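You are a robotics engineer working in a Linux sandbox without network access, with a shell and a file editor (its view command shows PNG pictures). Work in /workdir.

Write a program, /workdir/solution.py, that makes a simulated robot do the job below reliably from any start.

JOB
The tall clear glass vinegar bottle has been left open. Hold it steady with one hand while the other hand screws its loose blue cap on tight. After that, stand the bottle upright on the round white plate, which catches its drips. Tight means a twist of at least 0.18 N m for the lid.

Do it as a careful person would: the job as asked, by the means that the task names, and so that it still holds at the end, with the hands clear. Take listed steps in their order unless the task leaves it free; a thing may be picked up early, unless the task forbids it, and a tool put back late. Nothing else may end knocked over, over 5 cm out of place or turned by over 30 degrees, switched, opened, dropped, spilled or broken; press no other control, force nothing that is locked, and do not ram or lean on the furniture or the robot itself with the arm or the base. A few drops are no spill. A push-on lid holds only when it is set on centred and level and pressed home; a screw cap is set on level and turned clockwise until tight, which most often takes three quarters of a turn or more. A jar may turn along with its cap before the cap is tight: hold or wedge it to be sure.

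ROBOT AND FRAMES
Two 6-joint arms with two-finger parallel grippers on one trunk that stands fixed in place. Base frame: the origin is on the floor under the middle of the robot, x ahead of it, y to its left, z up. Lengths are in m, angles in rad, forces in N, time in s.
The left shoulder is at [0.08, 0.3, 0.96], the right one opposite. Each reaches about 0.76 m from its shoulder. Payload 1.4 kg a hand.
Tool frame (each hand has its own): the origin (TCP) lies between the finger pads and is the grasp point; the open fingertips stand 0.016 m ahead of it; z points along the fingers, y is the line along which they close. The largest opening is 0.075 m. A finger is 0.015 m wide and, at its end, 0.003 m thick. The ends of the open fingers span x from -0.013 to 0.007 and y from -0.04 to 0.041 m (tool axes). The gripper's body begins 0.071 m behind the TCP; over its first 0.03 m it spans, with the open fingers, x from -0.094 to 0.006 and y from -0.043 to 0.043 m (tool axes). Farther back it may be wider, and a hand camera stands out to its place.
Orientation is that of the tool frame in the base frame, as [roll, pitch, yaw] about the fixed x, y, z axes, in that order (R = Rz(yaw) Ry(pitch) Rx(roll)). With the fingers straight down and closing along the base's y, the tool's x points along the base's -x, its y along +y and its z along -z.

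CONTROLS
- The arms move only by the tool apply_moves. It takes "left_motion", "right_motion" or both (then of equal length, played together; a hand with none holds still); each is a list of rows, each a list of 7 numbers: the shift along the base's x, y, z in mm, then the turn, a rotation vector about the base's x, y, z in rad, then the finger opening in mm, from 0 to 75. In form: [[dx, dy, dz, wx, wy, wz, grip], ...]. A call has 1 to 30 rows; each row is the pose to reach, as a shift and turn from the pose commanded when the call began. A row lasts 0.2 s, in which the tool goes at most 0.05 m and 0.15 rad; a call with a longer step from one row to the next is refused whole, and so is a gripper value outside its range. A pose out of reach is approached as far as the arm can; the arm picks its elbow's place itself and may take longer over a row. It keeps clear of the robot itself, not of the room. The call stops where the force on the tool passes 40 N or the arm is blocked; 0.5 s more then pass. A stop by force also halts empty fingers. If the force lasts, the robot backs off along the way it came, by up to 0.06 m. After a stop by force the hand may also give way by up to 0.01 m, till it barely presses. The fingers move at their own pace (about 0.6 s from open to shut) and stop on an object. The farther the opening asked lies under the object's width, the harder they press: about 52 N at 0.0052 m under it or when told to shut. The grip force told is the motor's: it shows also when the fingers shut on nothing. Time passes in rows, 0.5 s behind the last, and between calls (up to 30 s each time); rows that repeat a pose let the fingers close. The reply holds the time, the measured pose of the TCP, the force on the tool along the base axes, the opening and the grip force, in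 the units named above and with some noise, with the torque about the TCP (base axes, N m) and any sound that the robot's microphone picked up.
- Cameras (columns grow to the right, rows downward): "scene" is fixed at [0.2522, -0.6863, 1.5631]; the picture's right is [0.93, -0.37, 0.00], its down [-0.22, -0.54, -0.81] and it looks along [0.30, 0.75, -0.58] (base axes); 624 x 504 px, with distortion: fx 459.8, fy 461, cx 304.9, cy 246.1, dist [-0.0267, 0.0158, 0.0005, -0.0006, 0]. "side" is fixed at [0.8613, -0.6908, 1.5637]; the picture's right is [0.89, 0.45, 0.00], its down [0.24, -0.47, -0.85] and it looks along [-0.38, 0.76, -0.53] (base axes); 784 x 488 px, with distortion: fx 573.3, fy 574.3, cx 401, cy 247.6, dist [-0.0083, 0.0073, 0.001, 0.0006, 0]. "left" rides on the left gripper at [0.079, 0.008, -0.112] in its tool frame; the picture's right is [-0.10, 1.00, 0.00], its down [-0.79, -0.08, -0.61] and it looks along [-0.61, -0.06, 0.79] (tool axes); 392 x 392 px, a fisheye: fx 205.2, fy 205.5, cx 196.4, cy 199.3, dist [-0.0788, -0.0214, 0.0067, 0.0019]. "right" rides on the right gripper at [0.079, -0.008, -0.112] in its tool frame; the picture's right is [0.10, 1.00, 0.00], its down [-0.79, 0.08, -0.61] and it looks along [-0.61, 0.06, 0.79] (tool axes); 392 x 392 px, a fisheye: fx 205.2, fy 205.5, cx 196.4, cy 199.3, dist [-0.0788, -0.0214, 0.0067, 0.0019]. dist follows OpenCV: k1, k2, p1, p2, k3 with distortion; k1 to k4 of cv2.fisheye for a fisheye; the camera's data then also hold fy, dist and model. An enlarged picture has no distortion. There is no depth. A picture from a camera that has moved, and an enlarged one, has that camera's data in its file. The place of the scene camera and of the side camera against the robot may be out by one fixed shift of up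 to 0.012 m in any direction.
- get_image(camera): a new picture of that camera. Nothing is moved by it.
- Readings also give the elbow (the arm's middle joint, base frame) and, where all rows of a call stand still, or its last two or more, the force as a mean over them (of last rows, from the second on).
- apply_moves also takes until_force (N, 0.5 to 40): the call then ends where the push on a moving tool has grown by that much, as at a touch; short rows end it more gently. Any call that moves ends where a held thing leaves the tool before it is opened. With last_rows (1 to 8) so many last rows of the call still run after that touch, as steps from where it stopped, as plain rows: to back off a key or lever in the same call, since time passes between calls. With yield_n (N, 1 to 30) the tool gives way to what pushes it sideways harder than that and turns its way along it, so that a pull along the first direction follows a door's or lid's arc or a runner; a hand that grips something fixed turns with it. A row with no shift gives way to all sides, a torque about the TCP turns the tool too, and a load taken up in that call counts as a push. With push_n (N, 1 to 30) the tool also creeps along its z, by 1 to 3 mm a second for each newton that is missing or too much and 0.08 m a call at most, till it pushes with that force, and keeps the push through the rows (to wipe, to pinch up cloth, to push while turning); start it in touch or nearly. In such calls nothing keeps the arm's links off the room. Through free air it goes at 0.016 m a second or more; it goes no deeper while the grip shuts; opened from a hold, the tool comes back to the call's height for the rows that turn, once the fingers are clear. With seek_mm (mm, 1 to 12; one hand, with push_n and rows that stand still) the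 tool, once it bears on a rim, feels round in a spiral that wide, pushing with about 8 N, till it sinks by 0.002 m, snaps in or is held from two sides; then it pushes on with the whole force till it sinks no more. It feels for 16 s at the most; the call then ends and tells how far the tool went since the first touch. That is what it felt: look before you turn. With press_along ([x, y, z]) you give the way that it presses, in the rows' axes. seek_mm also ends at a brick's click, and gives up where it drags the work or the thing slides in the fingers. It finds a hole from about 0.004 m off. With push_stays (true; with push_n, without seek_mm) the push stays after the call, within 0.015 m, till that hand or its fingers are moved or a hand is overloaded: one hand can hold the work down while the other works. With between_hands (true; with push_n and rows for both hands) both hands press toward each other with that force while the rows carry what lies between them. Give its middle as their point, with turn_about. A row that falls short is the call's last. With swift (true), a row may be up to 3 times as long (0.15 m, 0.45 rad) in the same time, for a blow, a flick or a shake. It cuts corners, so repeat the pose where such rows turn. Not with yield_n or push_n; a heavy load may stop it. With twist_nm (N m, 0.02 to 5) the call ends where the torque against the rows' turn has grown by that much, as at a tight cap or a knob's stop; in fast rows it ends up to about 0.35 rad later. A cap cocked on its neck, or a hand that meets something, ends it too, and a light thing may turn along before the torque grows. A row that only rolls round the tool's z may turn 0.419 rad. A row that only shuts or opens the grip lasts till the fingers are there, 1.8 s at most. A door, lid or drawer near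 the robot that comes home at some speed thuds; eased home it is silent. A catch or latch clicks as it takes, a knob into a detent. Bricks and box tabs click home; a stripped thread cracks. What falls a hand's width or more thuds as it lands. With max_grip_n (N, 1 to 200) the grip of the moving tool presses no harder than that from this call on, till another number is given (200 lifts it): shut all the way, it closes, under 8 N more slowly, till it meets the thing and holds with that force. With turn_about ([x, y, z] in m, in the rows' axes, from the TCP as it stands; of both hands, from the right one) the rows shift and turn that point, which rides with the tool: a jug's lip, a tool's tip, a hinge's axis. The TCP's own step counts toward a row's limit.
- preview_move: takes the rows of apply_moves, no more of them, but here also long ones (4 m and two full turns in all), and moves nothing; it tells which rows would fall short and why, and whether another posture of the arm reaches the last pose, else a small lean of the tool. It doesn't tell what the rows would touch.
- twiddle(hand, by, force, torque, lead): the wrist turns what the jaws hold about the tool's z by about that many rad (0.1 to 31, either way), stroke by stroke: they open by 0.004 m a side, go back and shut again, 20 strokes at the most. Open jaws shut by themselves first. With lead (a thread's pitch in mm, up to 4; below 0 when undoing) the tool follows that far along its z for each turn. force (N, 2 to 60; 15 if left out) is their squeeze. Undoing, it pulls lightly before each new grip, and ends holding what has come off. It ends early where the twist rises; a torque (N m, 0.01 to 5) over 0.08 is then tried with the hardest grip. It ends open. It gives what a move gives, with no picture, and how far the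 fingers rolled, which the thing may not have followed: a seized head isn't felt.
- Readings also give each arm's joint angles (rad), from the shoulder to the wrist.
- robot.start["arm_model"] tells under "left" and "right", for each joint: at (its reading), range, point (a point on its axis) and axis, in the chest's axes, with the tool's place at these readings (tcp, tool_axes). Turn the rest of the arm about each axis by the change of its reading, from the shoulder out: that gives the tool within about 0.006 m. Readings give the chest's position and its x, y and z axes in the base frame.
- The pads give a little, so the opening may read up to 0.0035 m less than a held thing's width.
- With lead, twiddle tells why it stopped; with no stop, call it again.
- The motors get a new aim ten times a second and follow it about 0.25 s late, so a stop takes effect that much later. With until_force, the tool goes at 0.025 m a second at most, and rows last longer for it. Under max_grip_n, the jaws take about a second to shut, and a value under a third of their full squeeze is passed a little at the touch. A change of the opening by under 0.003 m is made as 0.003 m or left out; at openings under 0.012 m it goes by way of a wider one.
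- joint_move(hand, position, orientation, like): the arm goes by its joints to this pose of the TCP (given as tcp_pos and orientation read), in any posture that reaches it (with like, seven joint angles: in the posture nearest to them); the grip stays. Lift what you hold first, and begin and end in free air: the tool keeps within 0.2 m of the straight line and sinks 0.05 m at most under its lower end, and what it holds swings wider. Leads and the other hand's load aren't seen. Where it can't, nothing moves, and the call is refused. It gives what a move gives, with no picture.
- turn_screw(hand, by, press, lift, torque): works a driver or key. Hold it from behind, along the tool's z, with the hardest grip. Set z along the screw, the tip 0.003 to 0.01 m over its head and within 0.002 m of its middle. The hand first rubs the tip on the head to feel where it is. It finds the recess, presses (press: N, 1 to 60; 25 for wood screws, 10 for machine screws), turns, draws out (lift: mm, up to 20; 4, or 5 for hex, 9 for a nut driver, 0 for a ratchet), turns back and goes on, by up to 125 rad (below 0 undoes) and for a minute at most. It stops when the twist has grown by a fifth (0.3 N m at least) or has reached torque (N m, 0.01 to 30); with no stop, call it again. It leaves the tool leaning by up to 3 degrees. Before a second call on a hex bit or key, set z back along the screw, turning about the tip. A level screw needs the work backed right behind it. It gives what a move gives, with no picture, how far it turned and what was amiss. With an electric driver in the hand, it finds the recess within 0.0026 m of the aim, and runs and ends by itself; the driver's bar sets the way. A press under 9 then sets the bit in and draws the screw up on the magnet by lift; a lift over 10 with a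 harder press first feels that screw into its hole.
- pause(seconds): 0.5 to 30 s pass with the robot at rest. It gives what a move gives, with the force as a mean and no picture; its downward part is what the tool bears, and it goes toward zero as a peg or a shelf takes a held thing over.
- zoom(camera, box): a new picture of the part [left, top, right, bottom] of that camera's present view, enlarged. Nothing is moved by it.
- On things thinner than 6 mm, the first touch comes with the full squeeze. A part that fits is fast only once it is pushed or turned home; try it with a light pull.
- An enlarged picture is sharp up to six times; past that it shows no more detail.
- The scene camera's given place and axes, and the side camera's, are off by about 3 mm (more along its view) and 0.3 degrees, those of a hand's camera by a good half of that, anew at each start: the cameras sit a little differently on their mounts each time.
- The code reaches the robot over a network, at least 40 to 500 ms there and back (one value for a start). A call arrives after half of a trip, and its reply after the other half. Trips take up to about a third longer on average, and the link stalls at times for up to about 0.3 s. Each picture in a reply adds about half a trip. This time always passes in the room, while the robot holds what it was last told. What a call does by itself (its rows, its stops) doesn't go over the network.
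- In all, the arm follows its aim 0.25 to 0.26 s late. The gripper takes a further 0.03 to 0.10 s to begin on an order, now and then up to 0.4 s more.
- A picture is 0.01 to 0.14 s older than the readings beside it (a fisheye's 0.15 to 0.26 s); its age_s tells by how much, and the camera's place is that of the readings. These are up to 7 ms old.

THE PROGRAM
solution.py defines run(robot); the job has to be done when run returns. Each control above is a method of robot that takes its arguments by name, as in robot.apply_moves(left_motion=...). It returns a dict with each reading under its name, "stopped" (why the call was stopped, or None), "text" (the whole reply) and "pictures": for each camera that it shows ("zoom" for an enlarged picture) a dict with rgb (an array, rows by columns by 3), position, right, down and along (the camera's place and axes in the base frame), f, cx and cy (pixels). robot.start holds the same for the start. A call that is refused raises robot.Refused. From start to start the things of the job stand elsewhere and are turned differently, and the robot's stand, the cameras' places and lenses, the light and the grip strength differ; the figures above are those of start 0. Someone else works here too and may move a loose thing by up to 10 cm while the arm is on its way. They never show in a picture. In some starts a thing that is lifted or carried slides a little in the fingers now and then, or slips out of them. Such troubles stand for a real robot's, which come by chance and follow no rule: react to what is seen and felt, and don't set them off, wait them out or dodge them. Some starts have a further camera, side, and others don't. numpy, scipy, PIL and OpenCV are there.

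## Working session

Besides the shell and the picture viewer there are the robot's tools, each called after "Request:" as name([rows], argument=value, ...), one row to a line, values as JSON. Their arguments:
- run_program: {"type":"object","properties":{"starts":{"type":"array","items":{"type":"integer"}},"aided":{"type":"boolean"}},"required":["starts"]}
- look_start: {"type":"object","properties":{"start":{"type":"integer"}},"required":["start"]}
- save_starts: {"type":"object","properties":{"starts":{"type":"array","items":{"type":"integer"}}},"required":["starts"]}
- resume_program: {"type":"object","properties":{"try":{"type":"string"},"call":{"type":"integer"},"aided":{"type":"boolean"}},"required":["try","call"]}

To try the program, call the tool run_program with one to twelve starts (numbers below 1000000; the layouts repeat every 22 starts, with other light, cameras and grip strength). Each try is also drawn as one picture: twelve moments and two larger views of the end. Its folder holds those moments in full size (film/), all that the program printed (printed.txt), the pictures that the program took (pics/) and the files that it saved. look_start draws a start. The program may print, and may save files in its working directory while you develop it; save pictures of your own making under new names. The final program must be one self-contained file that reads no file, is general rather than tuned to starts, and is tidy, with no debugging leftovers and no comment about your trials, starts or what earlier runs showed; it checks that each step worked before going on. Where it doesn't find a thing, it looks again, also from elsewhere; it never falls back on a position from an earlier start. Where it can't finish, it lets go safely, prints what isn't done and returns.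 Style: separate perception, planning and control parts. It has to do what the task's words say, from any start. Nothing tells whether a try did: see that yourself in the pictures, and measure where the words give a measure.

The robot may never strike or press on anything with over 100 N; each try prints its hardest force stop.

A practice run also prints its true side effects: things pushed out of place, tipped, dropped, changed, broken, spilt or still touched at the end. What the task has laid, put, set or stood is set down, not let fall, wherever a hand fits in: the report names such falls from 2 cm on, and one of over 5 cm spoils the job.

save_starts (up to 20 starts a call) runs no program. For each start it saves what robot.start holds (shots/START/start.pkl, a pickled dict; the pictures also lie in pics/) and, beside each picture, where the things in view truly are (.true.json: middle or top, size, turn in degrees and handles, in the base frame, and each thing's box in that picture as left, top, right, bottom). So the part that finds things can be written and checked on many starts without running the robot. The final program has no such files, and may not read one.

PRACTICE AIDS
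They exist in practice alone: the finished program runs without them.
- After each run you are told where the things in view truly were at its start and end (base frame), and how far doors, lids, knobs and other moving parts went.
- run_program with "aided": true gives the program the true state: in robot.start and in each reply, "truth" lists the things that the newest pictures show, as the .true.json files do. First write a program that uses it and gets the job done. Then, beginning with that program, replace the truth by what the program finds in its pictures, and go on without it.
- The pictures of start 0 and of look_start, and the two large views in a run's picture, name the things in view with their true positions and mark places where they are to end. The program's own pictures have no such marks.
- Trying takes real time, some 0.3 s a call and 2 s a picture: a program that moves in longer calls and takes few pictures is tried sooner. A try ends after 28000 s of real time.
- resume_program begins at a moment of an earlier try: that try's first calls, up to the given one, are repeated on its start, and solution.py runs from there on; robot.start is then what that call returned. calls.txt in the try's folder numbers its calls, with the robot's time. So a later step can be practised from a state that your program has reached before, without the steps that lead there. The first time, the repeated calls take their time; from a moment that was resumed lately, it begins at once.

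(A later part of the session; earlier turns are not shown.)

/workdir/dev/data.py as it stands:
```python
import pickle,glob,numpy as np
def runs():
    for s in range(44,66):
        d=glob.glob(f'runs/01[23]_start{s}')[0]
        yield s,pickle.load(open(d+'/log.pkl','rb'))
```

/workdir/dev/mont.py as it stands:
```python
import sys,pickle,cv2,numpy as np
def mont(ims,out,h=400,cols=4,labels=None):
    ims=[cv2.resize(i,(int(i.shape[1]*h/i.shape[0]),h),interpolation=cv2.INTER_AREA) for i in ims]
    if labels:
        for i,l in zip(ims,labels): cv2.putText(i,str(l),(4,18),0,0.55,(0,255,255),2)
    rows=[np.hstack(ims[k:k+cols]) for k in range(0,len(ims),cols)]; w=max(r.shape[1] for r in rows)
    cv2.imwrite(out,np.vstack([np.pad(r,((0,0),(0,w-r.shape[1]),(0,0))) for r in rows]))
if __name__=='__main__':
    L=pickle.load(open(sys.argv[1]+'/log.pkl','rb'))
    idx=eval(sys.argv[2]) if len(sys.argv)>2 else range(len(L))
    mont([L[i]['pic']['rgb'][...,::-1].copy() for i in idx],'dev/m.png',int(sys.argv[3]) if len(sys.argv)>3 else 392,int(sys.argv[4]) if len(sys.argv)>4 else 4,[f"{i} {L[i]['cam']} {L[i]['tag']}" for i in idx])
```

View /workdir/dev/m.png

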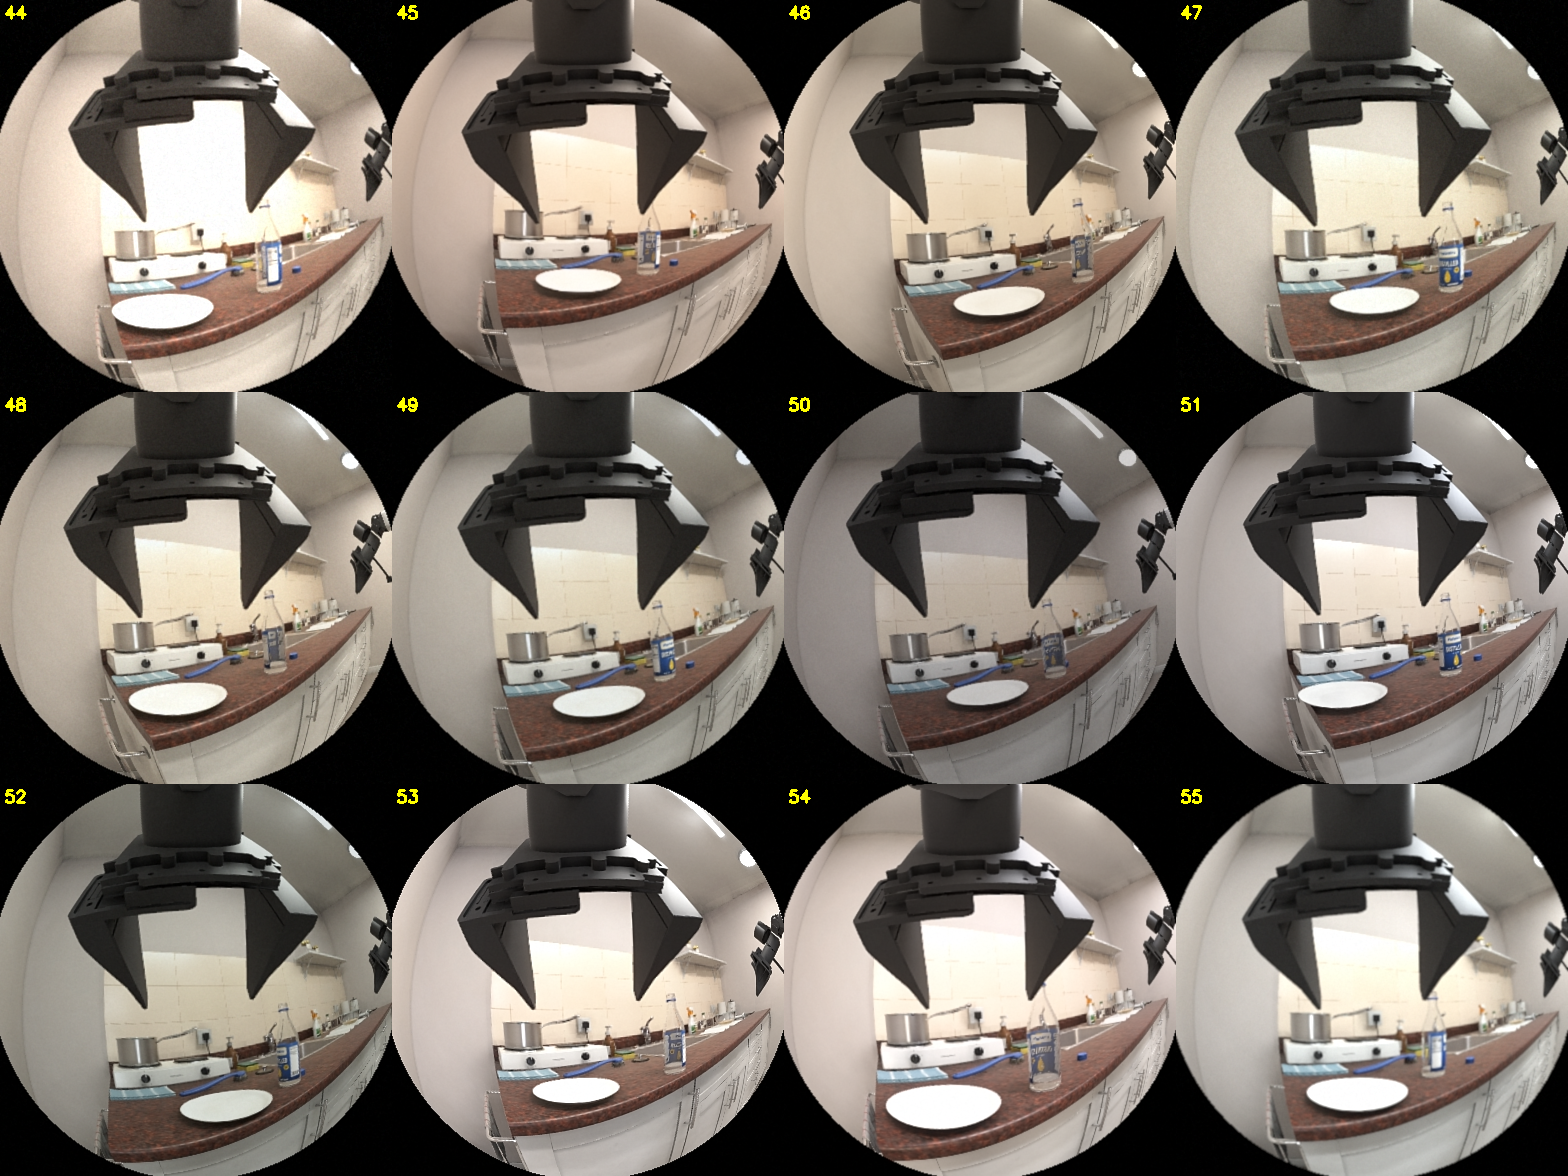

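```bash
cd /workdir; cat > dev/sheet.py <<'E'
import sys; sys.path.insert(0,'dev')
from data import *; from mont import mont
cam,tag=sys.argv[1:3]; a,b=int(sys.argv[3]),int(sys.argv[4]); h=int(sys.argv[5]); cols=int(sys.argv[6])
ims=[];lab=[]
for s,L in runs():
    for l in L:
        if l['tag']==tag and l['cam']==cam:
            im=l['pic']['rgb'][...,::-1]
            ims.append((im[::-1,::-1] if cam in('left','right') else im).copy()); lab.append(s)
mont(ims[a:b],sys.argv[7] if len(sys.argv)>7 else 'dev/m.png',h,cols,lab[a:b])
E
python3 dev/sheet.py left pre0.07 0 12 392 4; python3 dev/sheet.py right ready 0 12 392 4 dev/z.png
```

```text
(no output)
```

View /workdir/dev/m.png

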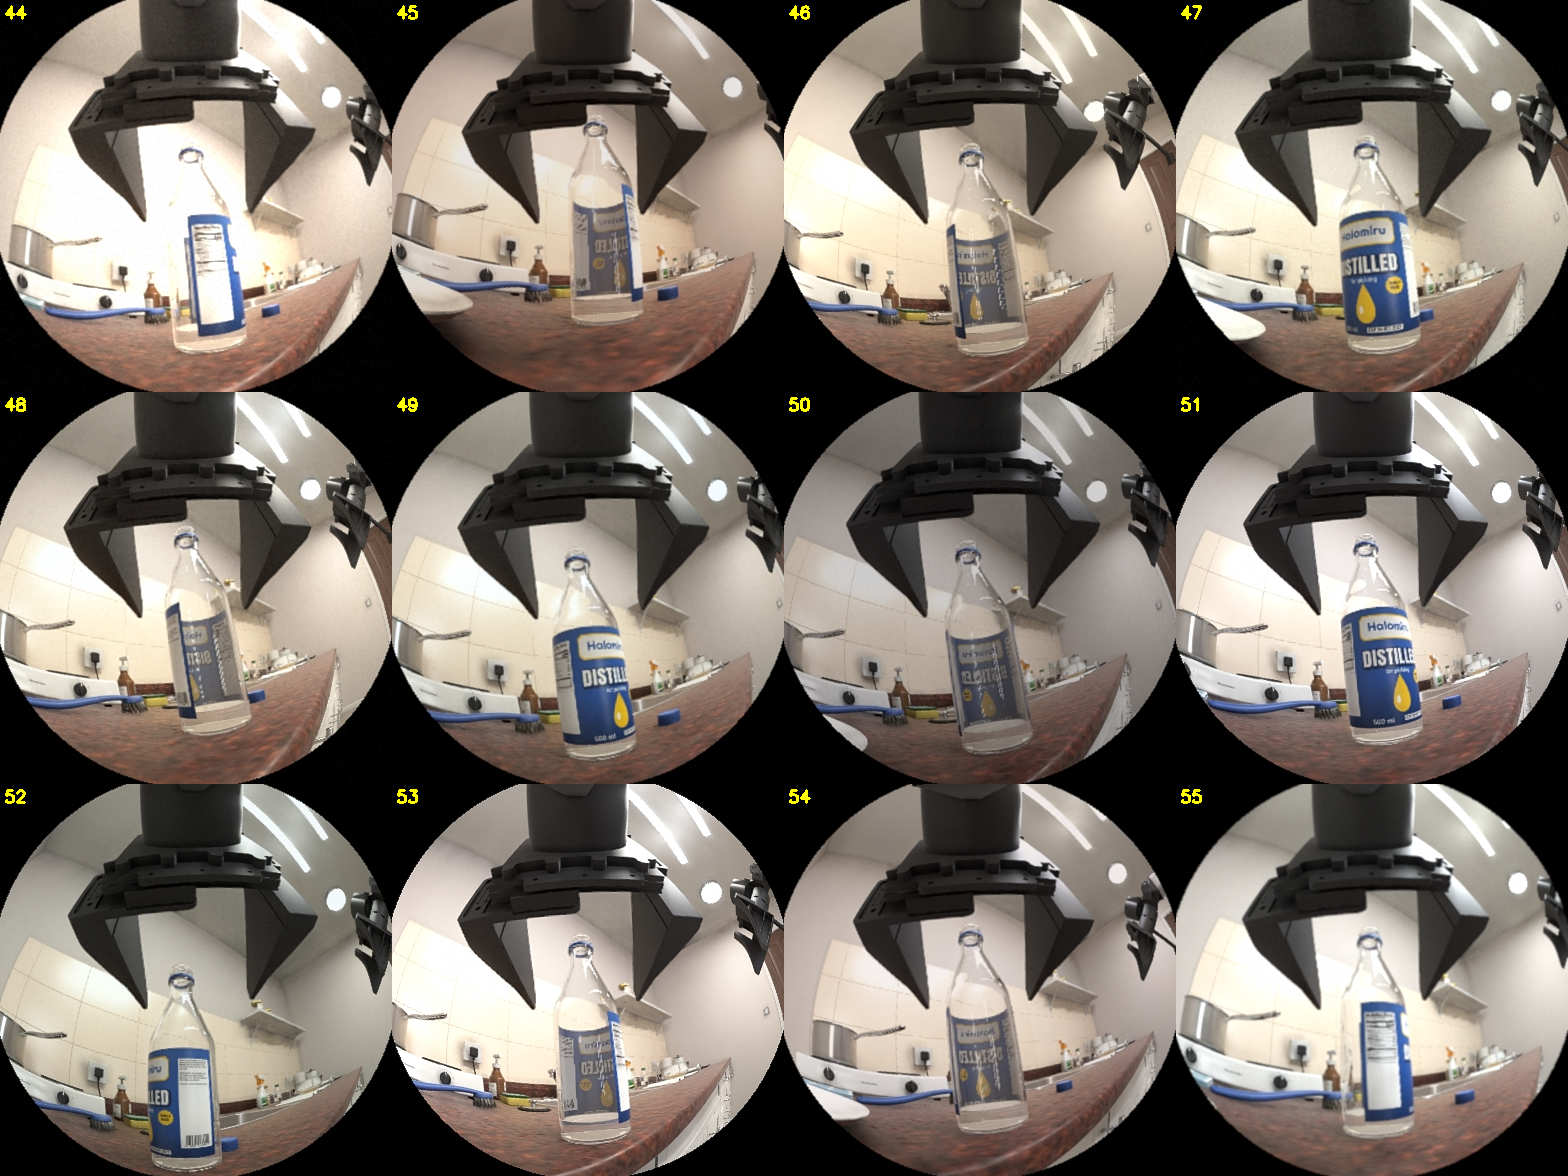

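View /workdir/dev/z.png

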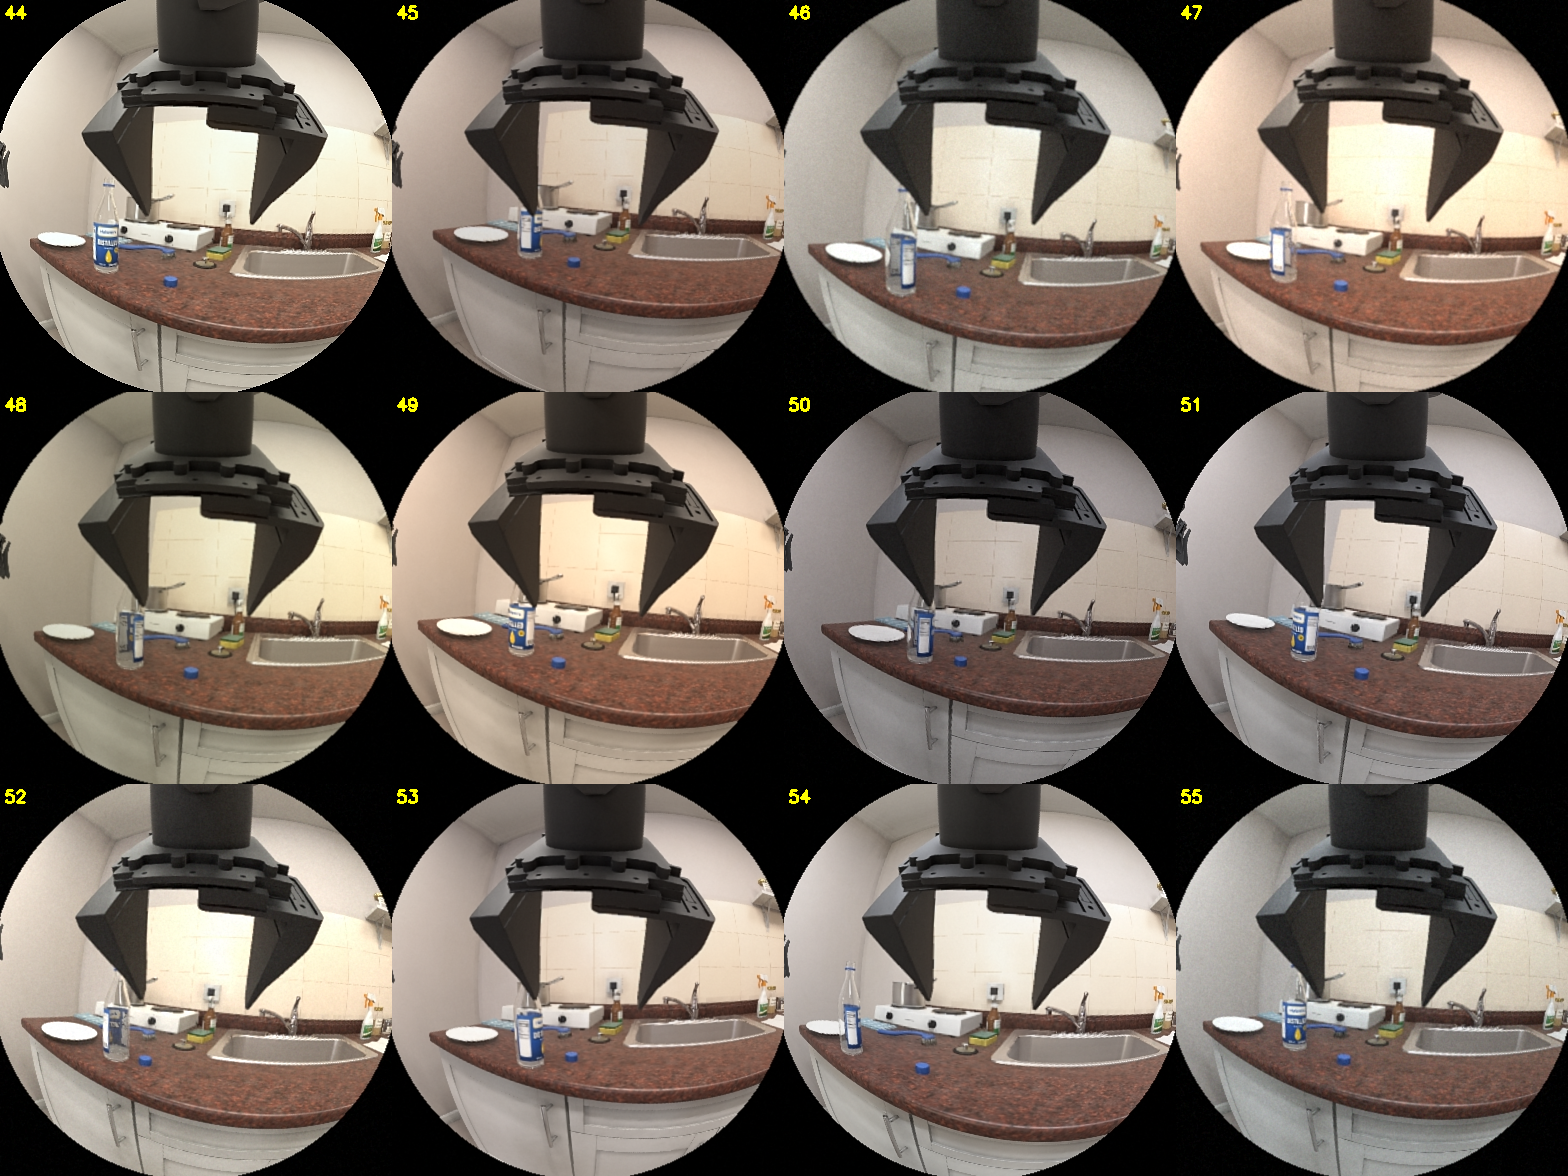

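```bash
cd /workdir; python3 - <<'E'
import sys; sys.path.insert(0,'dev')
from data import *
np.set_printoptions(precision=3,suppress=True,linewidth=200)
s,L=next(runs())
for l in L: 
    p=l['pic']; print(l['cam'],l['tag'],p['rgb'].shape,{k:(np.round(v,3) if not isinstance(v,str) else v) for k,v in p.items() if k in('f','fy','cx','cy','model','age_s')})
print(L[0]['truth'])
st=pickle.load(open('shots/0/start.pkl','rb'))
print([k for k in st])
for j in st['arm_model']['right']['joints'] if 'joints' in st['arm_model']['right'] else [st['arm_model']['right']]: print(j)
E
python3 dev/kin.py
```

```text
scene raw (504, 624, 3) {'f': np.float64(666.8), 'cx': np.float64(304.9), 'cy': np.float64(246.1), 'fy': np.float64(668.6), 'model': 'radial', 'age_s': np.float64(0.119)}
scene ring (503, 624, 3) {'f': np.float64(9066.7), 'cx': np.float64(-199.6), 'cy': np.float64(652.9), 'age_s': np.float64(0.103)}
scene cap (503, 624, 3) {'f': np.float64(8829.1), 'cx': np.float64(-590.4), 'cy': np.float64(-751.4), 'age_s': np.float64(0.096)}
side raw (488, 784, 3) {'f': np.float64(659.4), 'cx': np.float64(401.0), 'cy': np.float64(247.6), 'fy': np.float64(660.4), 'model': 'radial', 'age_s': np.float64(0.099)}
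side ring (488, 784, 3) {'f': np.float64(5038.9), 'cx': np.float64(-97.1), 'cy': np.float64(111.4), 'age_s': np.float64(0.092)}
side cap (488, 784, 3) {'f': np.float64(4961.7), 'cx': np.float64(-506.9), 'cy': np.float64(-1317.5), 'age_s': np.float64(0.086)}
left ready (392, 392, 3) {'f': np.float64(205.2), 'cx': np.float64(196.4), 'cy': np.float64(199.3), 'fy': np.float64(205.5), 'model': 'fisheye', 'age_s': np.float64(0.226)}
right ready (392, 392, 3) {'f': np.float64(205.2), 'cx': np.float64(196.4), 'cy': np.float64(199.3), 'fy': np.float64(205.5), 'model': 'fisheye', 'age_s': np.float64(0.241)}
left pre0.13 (392, 392, 3) {'f': np.float64(205.2), 'cx': np.float64(196.4), 'cy': np.float64(199.3), 'fy': np.float64(205.5), 'model': 'fisheye', 'age_s': np.float64(0.209)}
left top0.13 (392, 392, 3) {'f': np.float64(840.4), 'cx': np.float64(175.0), 'cy': np.float64(269.0), 'age_s': np.float64(0.226)}
left pre0.07 (392, 392, 3) {'f': np.float64(205.2), 'cx': np.float64(196.4), 'cy': np.float64(199.3), 'fy': np.float64(205.5), 'model': 'fisheye', 'age_s': np.float64(0.201)}
left top0.07 (392, 392, 3) {'f': np.float64(853.9), 'cx': np.float64(174.9), 'cy': np.float64(183.5), 'age_s': np.float64(0.208)}
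right cap (392, 392, 3) {'f': np.float64(205.2), 'cx': np.float64(196.4), 'cy': np.float64(199.3), 'fy': np.float64(205.5), 'model': 'fisheye', 'age_s': np.float64(0.224)}
right capz (392, 392, 3) {'f': np.float64(524.1), 'cx': np.float64(178.4), 'cy': np.float64(512.3), 'age_s': np.float64(0.241)}
scene end (504, 624, 3) {'f': np.float64(666.8), 'cx': np.float64(304.9), 'cy': np.float64(246.1), 'fy': np.float64(668.6), 'model': 'radial', 'age_s': np.float64(0.114)}
{'vinegar bottle': {'name': 'vinegar bottle', 'centre': [0.607, -0.009, 1.026], 'size': [0.066, 0.066, 0.233], 'yaw': -33.0, 'tilt': 0, 'foot_top_z': [0.91, 1.143]}, 'side plate': {'name': 'side plate', 'centre': [0.63, 0.262, 0.92], 'size': [0.2, 0.197, 0.02], 'yaw': 33.0, 'tilt': 0, 'foot_top_z': [0.91, 0.93]}, 'lid': {'name': 'lid', 'centre': [0.64, -0.18, 0.919], 'size': [0.032, 0.032, 0.018], 'yaw': -90.0, 'tilt': 0, 'foot_top_z': [0.91, 0.928]}}
['stopped', 'text', 'clock', 'left_tcp_pos', 'left_orientation', 'left_ft_force', 'left_moment', 'left_gripper_width', 'left_gripper_force', 'left_joint angles', 'left_elbow', 'right_tcp_pos', 'right_orientation', 'right_ft_force', 'right_moment', 'right_gripper_width', 'right_gripper_force', 'right_joint angles', 'right_elbow', 'chest position', 'chest axes', 'pictures', 'arm_model']
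{'at': [-0.00506, 0.46792, 0.0, 1.62752, 1.04441, 1.5776, -0.00524], 'range': [[-2.58309, 3.01942], [-1.53589, 2.05949], [0.0, 0.0], [0.03491, 3.05433], [-1.53589, 1.53589], [0.03491, 3.10669], [-2.05949, 2.05949]], 'point': [[0.06, -0.3, -0.0409], [0.08, -0.3001, 0.0], [0.08, -0.3001, 0.0], [0.1991, -0.3007, 0.2356], [0.4412, -0.3019, 0.1648], [0.4808, -0.3021, 0.0909], [0.4414, -0.3022, 0.0555]], 'axis': [[0.0, 0.0, 1.0], [0.0051, 1.0, 0.0], [0.0, 0.0, 0.0], [0.0051, 1.0, 0.0], [0.0051, 1.0, 0.0], [-1.0, 0.0051, -0.0018], [0.0017, -0.0068, -1.0]], 'slides': [False, False, False, False, False, False, False], 'tcp': [0.3976, -0.3031, -0.0755], 'tool_axes': [[-1.0, -0.0001, -0.0017], [-0.0001, 1.0, -0.0068], [0.0017, -0.0068, -1.0]]}
(np.float64(0.39693999002213165), array([-0.00813417,  0.46749302,  1.62824313,  1.0458565 ,  0.        ,
       -0.00813417]))
cap (0.69, -0.13, 0.923)
    0 None    45 None    50 (-2, 32)    60 (-24, 54)    70 (-34, 66)    80 (-42, 72)    90 (-48, 78)    100 (-44, 74)
cap (0.59, -0.23, 0.923)
    0 None    45 (-60, 74)    50 (-62, 76)    60 (-64, 80)    70 (-66, 80)    80 (-64, 80)    90 (-60, 74)    100 None
neck (0.64, -0.09, 1.137)
    0 None    45 None    50 None    60 None    70 (-4, 44)    80 (-24, 64)    90 (-38, 78)    100 (-42, 82)
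neck (0.635, -0.13, 1.137)
    0 None    45 None    50 None    60 None    70 (-16, 50)    80 (-32, 66)    90 (-48, 80)    100 (-48, 82)
neck (0.57, -0.09, 1.137)
    0 None    45 None    50 None    60 (-8, 54)    70 (-26, 70)    80 (-36, 82)    90 (-46, 90)    100 (-44, 88)
body (0.64, -0.09, 1.02)
    0 None    45 None    50 None    60 None    70 (-46, -22)    80 (-68, 0)    90 (-76, 8)    100 (-80, 12)
body (0.635, -0.13, 1.02)
    0 None    45 None    50 None    60 None    70 None    80 (-60, -14)    90 (-72, -2)    100 (-76, 2)
body (0.713, -0.062, 1.02)
    0 None    45 None    50 None    60 None    70 None    80 None    90 (-46, -12)    100 (-54, -4)
```

```bash
cd /workdir; python3 dev/sheet.py scene raw 0 20 300 4
```

```text
(no output)
```

View /workdir/dev/m.png

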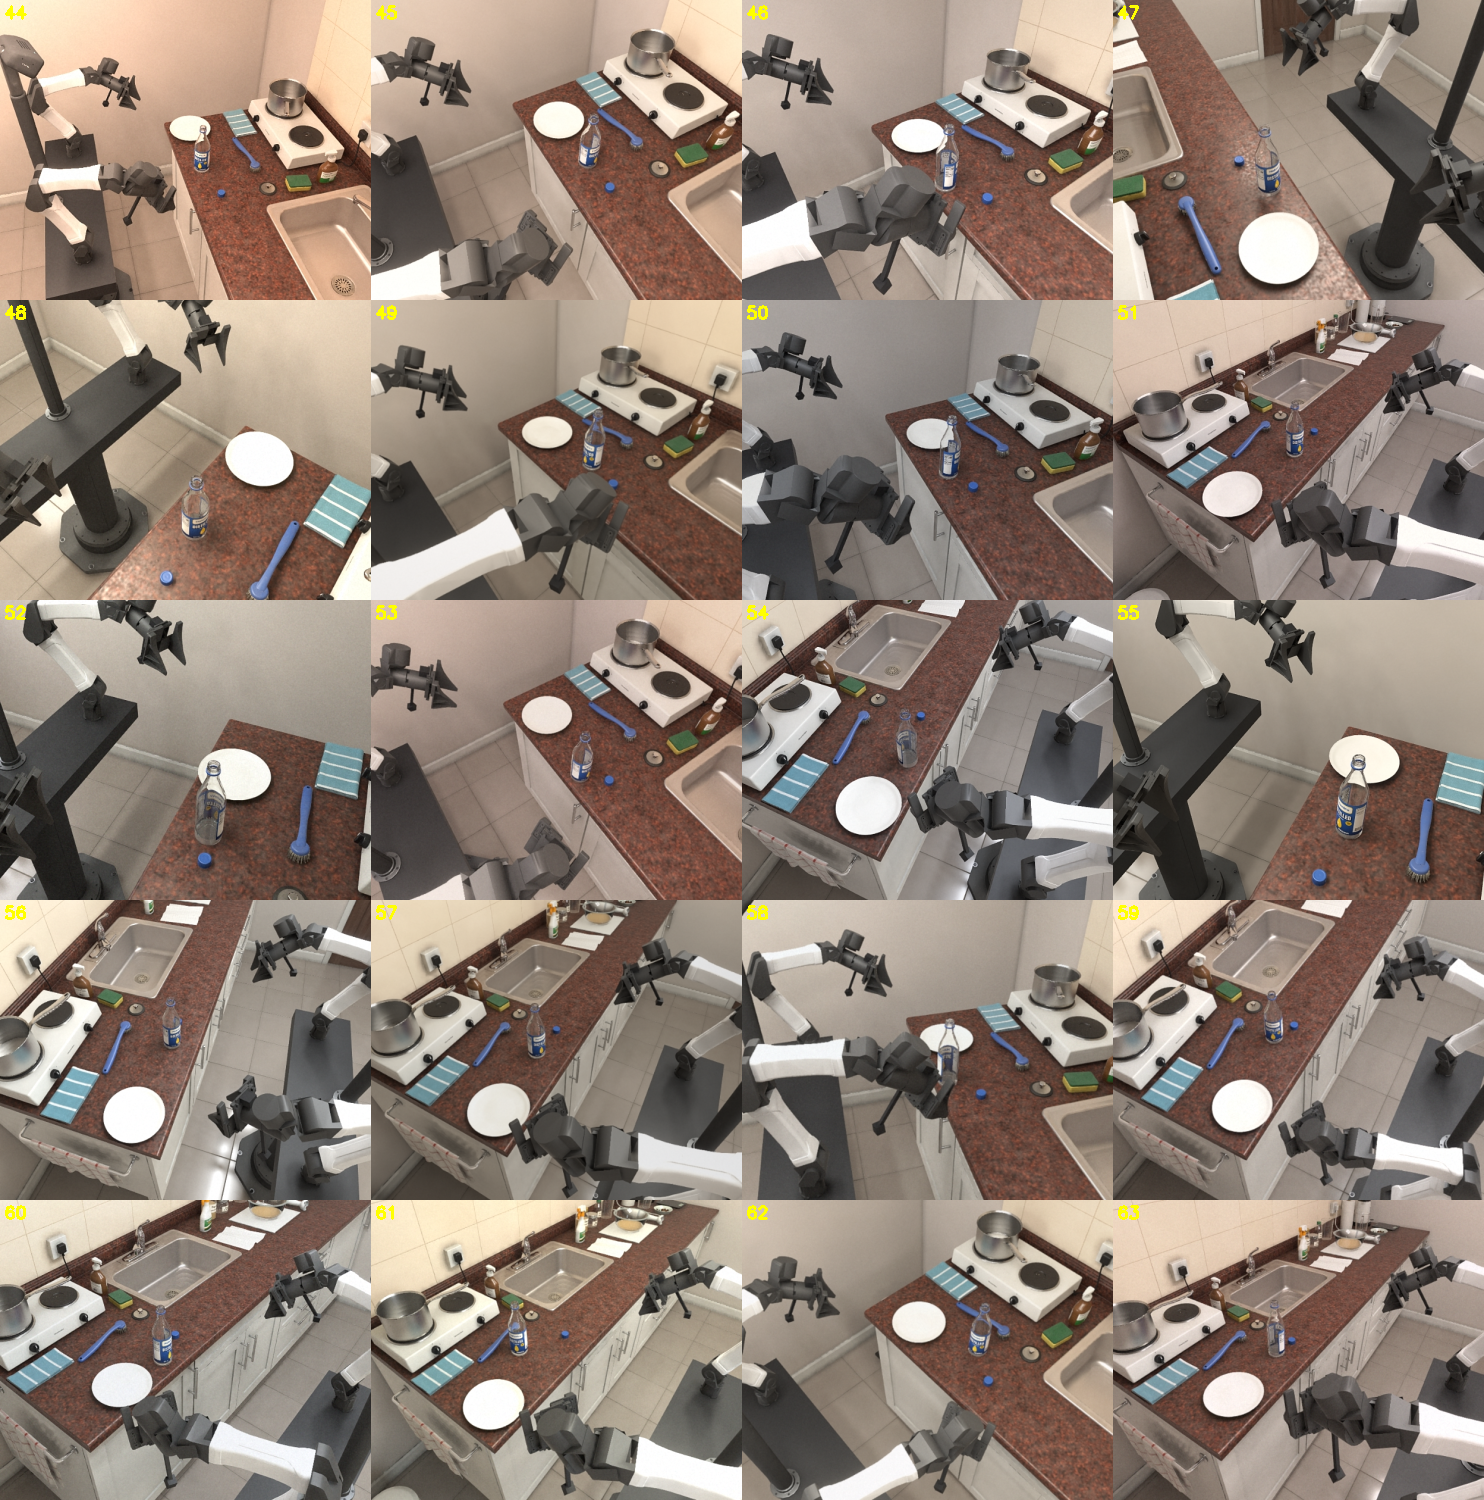

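```bash
mkdir -p /workdir/src && cd /workdir && cat > src/a_base.py <<'E'
"""Screw the blue cap on to the vinegar bottle, then stand the bottle on the white plate.

The right hand fetches the cap and screws it on in strokes while the left hand holds the
bottle; the left hand then carries the bottle to the plate.  Both hands grip from the side,
because the arms cannot point straight down over the counter.

Parts: geometry, perception, planning, control and the job itself.
"""
from dataclasses import dataclass
from typing import Callable

import cv2
import numpy as np
from scipy.ndimage import maximum_filter1d
from scipy.spatial.transform import Rotation

# ======================================================================================
# Geometry
# ======================================================================================

UP = np.array([0.0, 0.0, 1.0])
FLAT = np.array([1.0, 1.0, 0.0])
ZERO = np.zeros(3)

# The things, in metres from the middle of their foot.  A profile lists (radius, height).
CAP_PROFILE = [(0.0158, 0.0), (0.0158, 0.001), (0.01513, 0.0156), (0.01457, 0.0169), (0.0133, 0.0174)]
CAP_RADIUS, CAP_HEIGHT = 0.016, 0.018
RING_PROFILE = [(0.01526, 0.2129), (0.01514, 0.2172)]  # the blue ring under the bottle's thread
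RING_HEIGHT = 0.215
BOTTLE_RADIUS, BOTTLE_HEIGHT = 0.033, 0.233
LABEL_RADIUS, LABEL_BOTTOM, LABEL_TOP, LABEL_HALF_SPAN = 0.0328, 0.017, 0.121, np.radians(105)
PLATE_RADIUS, PLATE_HEIGHT, PLATE_FLOOR = 0.099, 0.0195, 0.009
COUNTER_THICKNESS = 0.04


def unit(vector):
    return vector / np.linalg.norm(vector, axis=-1, keepdims=True)


def length(vector):
    return float(np.linalg.norm(vector))


def rotation(rotation_vector):
    return Rotation.from_rotvec(rotation_vector).as_matrix()


def turn_between(old_axes, new_axes):
    return Rotation.from_matrix(new_axes @ old_axes.T).as_rotvec()


def angle_between(first, second):
    return float(np.arctan2(length(np.cross(first, second)), first @ second))


def circle(radius, angles, height):
    return np.stack(np.broadcast_arrays(radius * np.cos(angles), radius * np.sin(angles), height), -1)


def axes_around(axis, toward):
    """Axes whose z is `axis` and whose x points as nearly as it can along `toward`."""
    x = unit(toward - axis * (toward @ axis))
    return np.column_stack([x, np.cross(axis, x), axis])


@dataclass
class Pose:
    origin: np.ndarray
    axes: np.ndarray

    @classmethod
    def upright(cls, origin, yaw=0.0):
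        return cls(np.array(origin, float), rotation(yaw * UP))

    @property
    def axis(self):
        return self.axes[:, 2]

    @property
    def lean(self):
        return angle_between(self.axis, UP)

    def at(self, height):
        return self.origin + height * self.axis

    def place(self, points):
        return self.origin + points @ self.axes.T

    def local(self, points):
        return (points - self.origin) @ self.axes

    def carry(self, pose):
        return Pose(self.place(pose.origin), self.axes @ pose.axes)

    def relative(self, pose):
        return Pose(self.local(pose.origin), self.axes.T @ pose.axes)

    def shifted(self, shift):
        return Pose(self.origin + shift, self.axes)

    def facing(self, point):
        return Pose(self.origin, axes_around(self.axis, point - self.origin))

E
cat > src/b_perception.py <<'E'

# ======================================================================================
# Perception
# ======================================================================================


def blueness(colours):
    return (colours[..., 2] - colours[..., 0]) / (colours[..., 2] + colours[..., 0] + 20)


def whiteness(colours):
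    return 0.3 * np.log(colours.min(-1) + 10) - 1.3


class View:
    """A picture with its camera's place and lens."""

    def __init__(self, picture, pose=None):
        self.lens = picture
        axes = np.column_stack([picture["right"], picture["down"], picture["along"]])
        self.pose = pose or Pose(np.array(picture["position"], float), axes)
        self.eye = self.pose.origin
        self.rgb = cv2.GaussianBlur(picture["rgb"].astype(np.float32), (0, 0), 0.8)
        self.size = np.array(self.rgb.shape[1::-1])

    def project(self, points):
        lens = self.lens
        x, y, z = np.moveaxis(self.pose.local(points), -1, 0)
        if lens.get("model") == "fisheye":
            radius = np.maximum(np.hypot(x, y), 1e-9)
            angle = np.arctan2(radius, z)
            scale = angle * np.polyval([*lens["dist"][::-1], 1], angle * angle) / radius
            x, y = x * scale, y * scale
        else:
            z = np.maximum(z, 1e-3)
            x, y = x / z, y / z
            if "dist" in lens:
                k1, k2, p1, p2, k3 = lens["dist"]
                r2 = np.minimum(x * x + y * y, 2.0)
                scale = np.polyval([k3, k2, k1, 1], r2)
                x, y = (x * scale + 2 * p1 * x * y + p2 * (r2 + 2 * x * x),
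                        y * scale + 2 * p2 * x * y + p1 * (r2 + 2 * y * y))
        return np.stack([lens["cx"] + lens["f"] * x, lens["cy"] + lens.get("fy", lens["f"]) * y], -1)

    def pixels_per_metre(self, point):
        return self.lens["f"] / length(point - self.eye)

    def sample(self, image, pixels):
        """Values of an image of this view at a table of pixels; NaN outside the picture."""
        return cv2.remap(image, pixels.astype(np.float32), None, cv2.INTER_LINEAR, borderValue=(np.nan,) * 3)


# --- Outlines: points on a thing's edges, and their outward normals in the picture ----


def hull_outline(view, pose, profile, count, span=np.pi):
    """The silhouette of a convex turned body, within `span` of the side that faces the eye."""
    pose = pose.facing(view.eye)
    angles = np.linspace(-np.pi, np.pi, 120, endpoint=False)
    surface = np.concatenate([circle(radius, angles, height) for radius, height in profile])
    pixels = view.project(pose.place(surface))
    hull = cv2.convexHull(pixels.astype(np.float32), returnPoints=False)[:, 0]
    hull = np.append(hull, hull[0])
    sides = np.diff(pixels[hull], axis=0)
    along = np.append(0, np.cumsum(np.linalg.norm(sides, axis=1)))
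    stations = (np.arange(count) + 0.5) / count * along[-1]
    points = np.column_stack([np.interp(stations, along, column) for column in surface[hull].T])
    side = np.searchsorted(along, stations) - 1
    normals = unit(sides[side, ::-1] * [1, -1])
    normals *= np.sign(np.sum(normals * (pixels[hull[side]] - pixels.mean(0)), 1))[:, None]
    keep = np.abs(np.arctan2(points[:, 1], points[:, 0])) <= span
    return pose.place(points[keep]), normals[keep]


def curve_outline(view, pose, points, outward):
    pixels = view.project(pose.place(points))
    normals = unit(np.gradient(pixels, axis=0)[:, ::-1] * [1, -1])
    outside = view.project(pose.place(points + 0.001 * outward)) - pixels
    return pose.place(points), normals * np.sign(np.sum(normals * outside, 1))[:, None]


def joined(*outlines):
    return tuple(np.concatenate(parts) for parts in zip(*outlines))


def cap_outline(view, pose):
    return hull_outline(view, pose, CAP_PROFILE, 120)


def ring_outline(view, pose, count=120):
    radius, height = RING_PROFILE[0]
    if pose.local(view.eye)[2] > height:
        return hull_outline(view, pose, RING_PROFILE, count, np.radians(112))
    underside = circle(radius, np.linspace(-1.1, 1.1, count // 4), height)
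    return joined(hull_outline(view, pose, RING_PROFILE, count, np.radians(92)),
                  curve_outline(view, pose.facing(view.eye), underside, -UP))


def sight_meets_label(eye, points):
    """Whether the lines of sight through these points (bottle's frame) cross the label."""
    rays = points - eye
    square, half = np.sum(rays[:, :2] ** 2, 1), rays[:, :2] @ eye[:2]
    gap = half ** 2 - square * (eye[:2] @ eye[:2] - LABEL_RADIUS ** 2)
    meets = np.zeros(len(points), bool)
    for wall in (-1, 1):
        x, y, z = (eye + rays * ((wall * np.sqrt(np.abs(gap)) - half) / square)[:, None]).T
        meets |= (gap > 0) & (LABEL_BOTTOM < z) & (z < LABEL_TOP) & (np.abs(np.arctan2(y, x)) < LABEL_HALF_SPAN)
    return meets


def label_outline(view, pose):
    """The label's free edges, also those seen from behind through the glass."""
    eye = pose.local(view.eye)
    bearing = np.arctan2(eye[1], eye[0])
    graze = np.arccos(min(LABEL_RADIUS / length(eye[:2]), 0.99))
    angles = np.linspace(-LABEL_HALF_SPAN, LABEL_HALF_SPAN, 44)[1:-1]
    heights = np.linspace(LABEL_BOTTOM, LABEL_TOP, 24)[1:-1]

    def face_on(angle):
        return np.abs(np.arccos(np.cos(angle - bearing)) - graze) > 0.3

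    curves = [(circle(LABEL_RADIUS, angles, LABEL_BOTTOM), -UP, face_on(angles)),
              (circle(LABEL_RADIUS, angles, LABEL_TOP), UP, face_on(angles))]
    for side in (-1, 1):
        end, flank = side * LABEL_HALF_SPAN, bearing + side * graze
        curves.append((circle(LABEL_RADIUS, end, heights), circle(1, end + side * np.pi / 2, 0), face_on(end)))
        curves.append((circle(LABEL_RADIUS, flank, heights), circle(1, flank, 0),
                       np.cos(flank) > np.cos(LABEL_HALF_SPAN - 0.1)))
    outlines = []
    for points, outward, shown in curves:
        keep = shown & ~sight_meets_label(eye, points + 0.002 * outward)
        outlines.append([part[keep] for part in curve_outline(view, pose, points, outward)])
    return joined(*outlines)


def bottle_outline(view, pose):
    return joined(label_outline(view, pose), ring_outline(view, pose, 48))


def plate_outline(view, pose):
    return hull_outline(view, pose, [(PLATE_RADIUS, PLATE_HEIGHT)], 120)


# --- Likeness: a quick score for many places, from probes on both sides of an edge ----


def cap_likeness(probe):
    around = np.linspace(-np.pi, np.pi, 12, endpoint=False)
    inside = probe(np.concatenate([circle(0.014, np.linspace(-0.8, 0.8, 3), 0.008), circle(0.008, around[::3], 0.015)]))
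    outside = probe(circle(0.025, around, np.where(np.cos(around) > 0.3, -0.001, np.where(np.cos(around) < -0.3, 0.021, 0.009))))
    return np.clip(inside, -0.1, 0.3).mean(1) - 1.5 * np.clip(outside, 0, 0.3).mean(1)


def bottle_likeness(probe):
    def edge(inside, outside):
        inside = probe(inside)
        return np.clip(np.minimum(inside - probe(outside), 2 * (inside + 0.08)), -0.05, 0.2)

    columns = np.arcsin(np.linspace(-0.8, 0.8, 7))
    angles = np.concatenate([columns, np.pi - columns])
    heights = np.linspace(LABEL_BOTTOM, LABEL_TOP, 6)[1:-1]
    rims = [edge(circle(LABEL_RADIUS, angles, height - step), circle(LABEL_RADIUS, angles, height + step))
            .reshape(-1, 2, len(columns)).max(1) for height, step in ((LABEL_BOTTOM, -0.004), (LABEL_TOP, 0.004))]
    flanks = [edge(circle(LABEL_RADIUS - 0.004, side, heights), circle(LABEL_RADIUS + 0.005, side, heights)).mean(1)
              for side in (-np.pi / 2, np.pi / 2)]
    ring = edge(circle(0.014, columns[::3], RING_HEIGHT), circle(0.024, columns[::3] * 1.7, RING_HEIGHT - 0.012))
    return np.minimum(*rims).mean(1) + 0.3 * np.maximum(*flanks) + 0.3 * ring.mean(1)


def plate_likeness(probe):
    around = np.linspace(-np.pi, np.pi, 24, endpoint=False)
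    inside = probe(circle(PLATE_RADIUS - 0.009, around, PLATE_HEIGHT))
    return np.clip(inside - probe(circle(PLATE_RADIUS + 0.012, around, PLATE_HEIGHT)), -0.1, 0.25).mean(1)


@dataclass
class Shape:
    """What a thing looks like, and how it is searched for."""
    name: str
    outline: Callable
    likeness: Callable
    tint: Callable      # tells the thing's colour from its surroundings
    least_tint: float
    middle: float       # height of the middle of the ball that holds it
    radius: float       # radius of that ball
    grain: float        # spacing of the places that a search tries
    yaws: int = 1       # how many turns about its axis look different


CAP = Shape("cap", cap_outline, cap_likeness, blueness, 0.06, 0.009, 0.02, 0.004)
RING = Shape("ring", ring_outline, None, blueness, 0.04, RING_HEIGHT, 0.017, 0.002)
BOTTLE = Shape("bottle", bottle_outline, bottle_likeness, blueness, -0.05, 0.115, 0.12, 0.004, yaws=18)
PLATE = Shape("plate", plate_outline, plate_likeness, whiteness, 0.0, PLATE_HEIGHT, 0.1, 0.008)


@dataclass
class Sighting:
    pose: Pose
    support: float      # the share of the outline that lies on edges of the picture


def likely_places(view, shape, low, high, count):
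    """The places in the box from `low` to `high` where the picture looks most like the shape."""
    corners = np.array(np.meshgrid(*zip(low, high))).reshape(3, -1).T
    sight = Pose(view.eye, axes_around(unit(corners.mean(0) - view.eye), UP))
    near, far = sight.local(corners).min(0), sight.local(corners).max(0)
    near[2] = max(near[2], 0.08)
    layers = 2 + int(np.log(max(far[2] / near[2], 1)) * shape.radius / (1.5 * shape.grain))
    depths = np.geomspace(near[2], max(far[2], near[2]), max(layers, 2 + int(2 * (far[2] - near[2]) / min(high - low))))
    grid = np.meshgrid(np.arange(near[0], far[0], shape.grain), np.arange(near[1], far[1], shape.grain), depths)
    places = sight.place(np.stack(grid, -1).reshape(-1, 3))
    places = places[np.all((places >= low) & (places <= high), 1)]
    pixels = view.project(places + shape.middle * UP)
    places = places[np.all((pixels > 0) & (pixels < view.size), 1)]
    if len(places) == 0:
        return []
    blur = 0.3 * shape.grain * view.pixels_per_metre(corners.mean(0))
    tint = shape.tint(cv2.GaussianBlur(view.rgb, (0, 0), blur))

    def scores_of(batch):
        toward = unit((view.eye - batch) * FLAT)
        axes = np.stack([toward, np.cross(UP, toward), np.broadcast_to(UP, toward.shape)], 1)
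        return shape.likeness(lambda points: np.nan_to_num(
            view.sample(tint, view.project(batch[:, None] + points @ axes)), nan=-0.1))

    scores = np.concatenate([scores_of(batch) for batch in np.array_split(places, len(places) // 8000 + 1)])
    rays = unit(places - view.eye)
    found = []
    while len(found) < count and scores.max() > 0.015:
        best = scores.argmax()
        found.append(places[best])
        scores[np.linalg.norm(rays - rays[best], axis=1) * length(places[best] - view.eye) < 4 * shape.grain] = -1
    return found


def find_edges(view, shape, pixels, normals, reach):
    """How far along each normal the picture steps out of the shape's colour, and whether it does."""
    steps = np.arange(-reach - 8, reach + 4.01, 0.5)
    line = pixels[:, None] + steps[:, None] * normals[:, None]
    sideways = normals[:, None, ::-1] * [1, -1]
    colours = sum(view.sample(view.rgb, line + k * sideways) for k in (-1, 0, 1)) / 3
    tint = shape.tint(colours)
    at = np.arange(15, len(steps) - 7)
    change = np.nan_to_num(colours[:, at + 2] - colours[:, at - 2])
    strength = np.sqrt(np.sum(change ** 2, -1) + 2 * (change[..., 0] - change[..., 2]) ** 2)
    inside = maximum_filter1d(np.nan_to_num(tint, nan=-1), 13, axis=1)[:, at - 8]
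    leaves = ((inside > shape.least_tint) & (inside - tint[:, at + 6] > np.maximum(0.04, 0.5 * inside))
              & (tint[:, at + 2] < tint[:, at - 2]) & (strength > 10))
    peaks = leaves[:, 1:-1] & (strength[:, 1:-1] >= strength[:, :-2]) & (strength[:, 1:-1] > strength[:, 2:])
    merit = np.where(peaks, strength[:, 1:-1] * np.exp(-0.5 * (steps[at][1:-1] / reach) ** 2), 0)
    best = merit.argmax(1) + 1
    before, peak, after = (strength[np.arange(len(pixels)), best + k] for k in (-1, 0, 1))
    offsets = steps[at][best] + 0.25 * (before - after) / np.minimum(before - 2 * peak + after, -1e-6)
    return offsets, merit.max(1) > 0


def fit(view, shape, pose, slack, lean_spread=0.05, rounds=6):
    """Move a pose, which may be out by `slack` metres, till the outline lies on the picture's edges."""
    expected_axis = pose.axis
    prior = np.diag(np.array([0.05, 0.05, 0.05, lean_spread, lean_spread, 0.1]) ** -2.0)
    widest = max(3.0, slack * view.pixels_per_metre(pose.at(shape.middle)))
    support = 0.0
    for reach in np.geomspace(widest, 2.0, rounds):
        points, normals = shape.outline(view, pose)
        pixels = view.project(points)
        offsets, found = find_edges(view, shape, pixels, normals, reach)
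        if found.sum() < 12:
            return Sighting(pose, 0.0)
        middle = pose.at(shape.middle)
        motions = [*np.eye(3), *(np.cross(axis, points - middle) for axis in pose.axes.T)]
        slopes = np.column_stack([np.sum((view.project(points + 1e-5 * motion) - pixels) * normals, 1) / 1e-5
                                  for motion in motions])[found]
        offsets = offsets[found]
        pull = prior @ np.concatenate([ZERO, np.cross(pose.axis, expected_axis) @ pose.axes])
        step = np.zeros(6)
        for width in np.geomspace(0.5 * reach, max(0.5, 0.05 * reach), 8):
            weighted = slopes.T / (1 + ((offsets - slopes @ step) / width) ** 2)
            step = np.linalg.solve(weighted @ slopes + prior, weighted @ offsets + pull)
        axes = pose.axes @ rotation(step[3:])
        pose = Pose(middle + step[:3] - shape.middle * axes[:, 2], axes)
        support = np.sum(np.abs(offsets - slopes @ step) < 1.0) / len(points)
    return Sighting(pose, support)


def fit_upright(view, shape, place, slack, lean_spread=0.05):
    """Fit a thing that stands near `place`, turned any way about its axis."""
    poses = [Pose.upright(place, 2 * np.pi * k / shape.yaws) for k in range(shape.yaws)]
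    if len(poses) > 1:
        rough = sorted((fit(view, shape, pose, slack, lean_spread, 2) for pose in poses), key=lambda s: -s.support)
        poses = [Pose(s.pose.origin, axes_around(UP, s.pose.axes[:, 0])) for s in rough[:3]]
    return max((fit(view, shape, pose, slack, lean_spread) for pose in poses), key=lambda s: s.support)
E
cat > dev/load.py <<'E'
import sys,pickle,glob,json,time; sys.path.insert(0,'/workdir/dev')
import numpy as np, cv2
np.set_printoptions(precision=4,suppress=True,linewidth=200)
exec(''.join(open(f).read() for f in sorted(glob.glob('/workdir/src/*.py'))))
from data import runs
from mont import mont
def foot(t,n): return np.array([*t[n]['centre'][:2],0.91])
def overlay(v,shape,pose,S=2,crop=True,flip=False):
    im=cv2.resize(v.lens['rgb'][...,::-1],None,fx=S,fy=S,interpolation=cv2.INTER_CUBIC)
    P,N=shape.outline(v,pose); uv=v.project(P); off,ok=find_edges(v,shape,uv,N,2)
    for u,n,o,k in zip(uv,N,off,ok):
        cv2.circle(im,tuple(np.round((u+.5)*S-.5).astype(int)),1,(0,255,0) if k and abs(o)<1 else (0,0,255),-1)
    if crop:
        c=((uv.min(0)+uv.max(0))/2*S).astype(int); h=int(np.ptp(uv,axis=0).max()*S*.62)+4
        im=cv2.getRectSubPix(im,(2*h,2*h),(float(c[0]),float(c[1])))
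    return im[::-1,::-1].copy() if flip else im
def shots(ids=range(40)):
    for i in ids:
        s=pickle.load(open(f'/workdir/shots/{i}/start.pkl','rb')); th={}
        for f in glob.glob(f'/workdir/shots/{i}/pics/*.true.json'):
            for t in json.load(open(f))['things']: th[t['name']]=t
        yield i,s,th
E
cat > dev/t1.py <<'E'
from load import *
ims=[];lab=[]
for s,L in runs():
    out=[]
    for l in L:
        if l['tag'] in('pre0.13','pre0.07'):
            v=View(l['pic']); B=foot(l['truth'],'vinegar bottle'); t=time.time()
            c=likely_places(v,BOTTLE,B-[.06,.06,.04],B+[.06,.06,.04],2); t1=time.time()
            f=max((fit_upright(v,BOTTLE,p,0.006) for p in c),key=lambda f:f.support)
            yaw=(np.degrees(np.arctan2(f.pose.axes[1,0],f.pose.axes[0,0]))-l['truth']['vinegar bottle']['yaw'])%360
            out.append(f"{((f.pose.at(.115)-B-.115*UP)*1000).round(1)} {np.degrees(f.pose.axis[:2]).round(1)} yaw {yaw:.0f} q {f.support:.2f}")
            if l['tag']=='pre0.07': ims.append(overlay(v,BOTTLE,f.pose,flip=True)); lab.append(s)
    print(s,*out,f'{t1-t:.1f} {time.time()-t1:.1f}',sep=' | ')
mont(ims[:12],'dev/m.png',400,4,lab)
E
python3 dev/t1.py
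```

```text
44 | [-3.2 -2.8 10.9] [ 0.7 -0.8] yaw 252 q 0.68 | [-3.1 -2.3  9.9] [ 0.4 -0.7] yaw 260 q 0.75 | 0.1 0.3Traceback (most recent call last):
  File "/workdir/dev/t1.py", line 9, in <module>
    f=max((fit_upright(v,BOTTLE,p,0.006) for p in c),key=lambda f:f.support)
ValueError: max() iterable argument is empty
```

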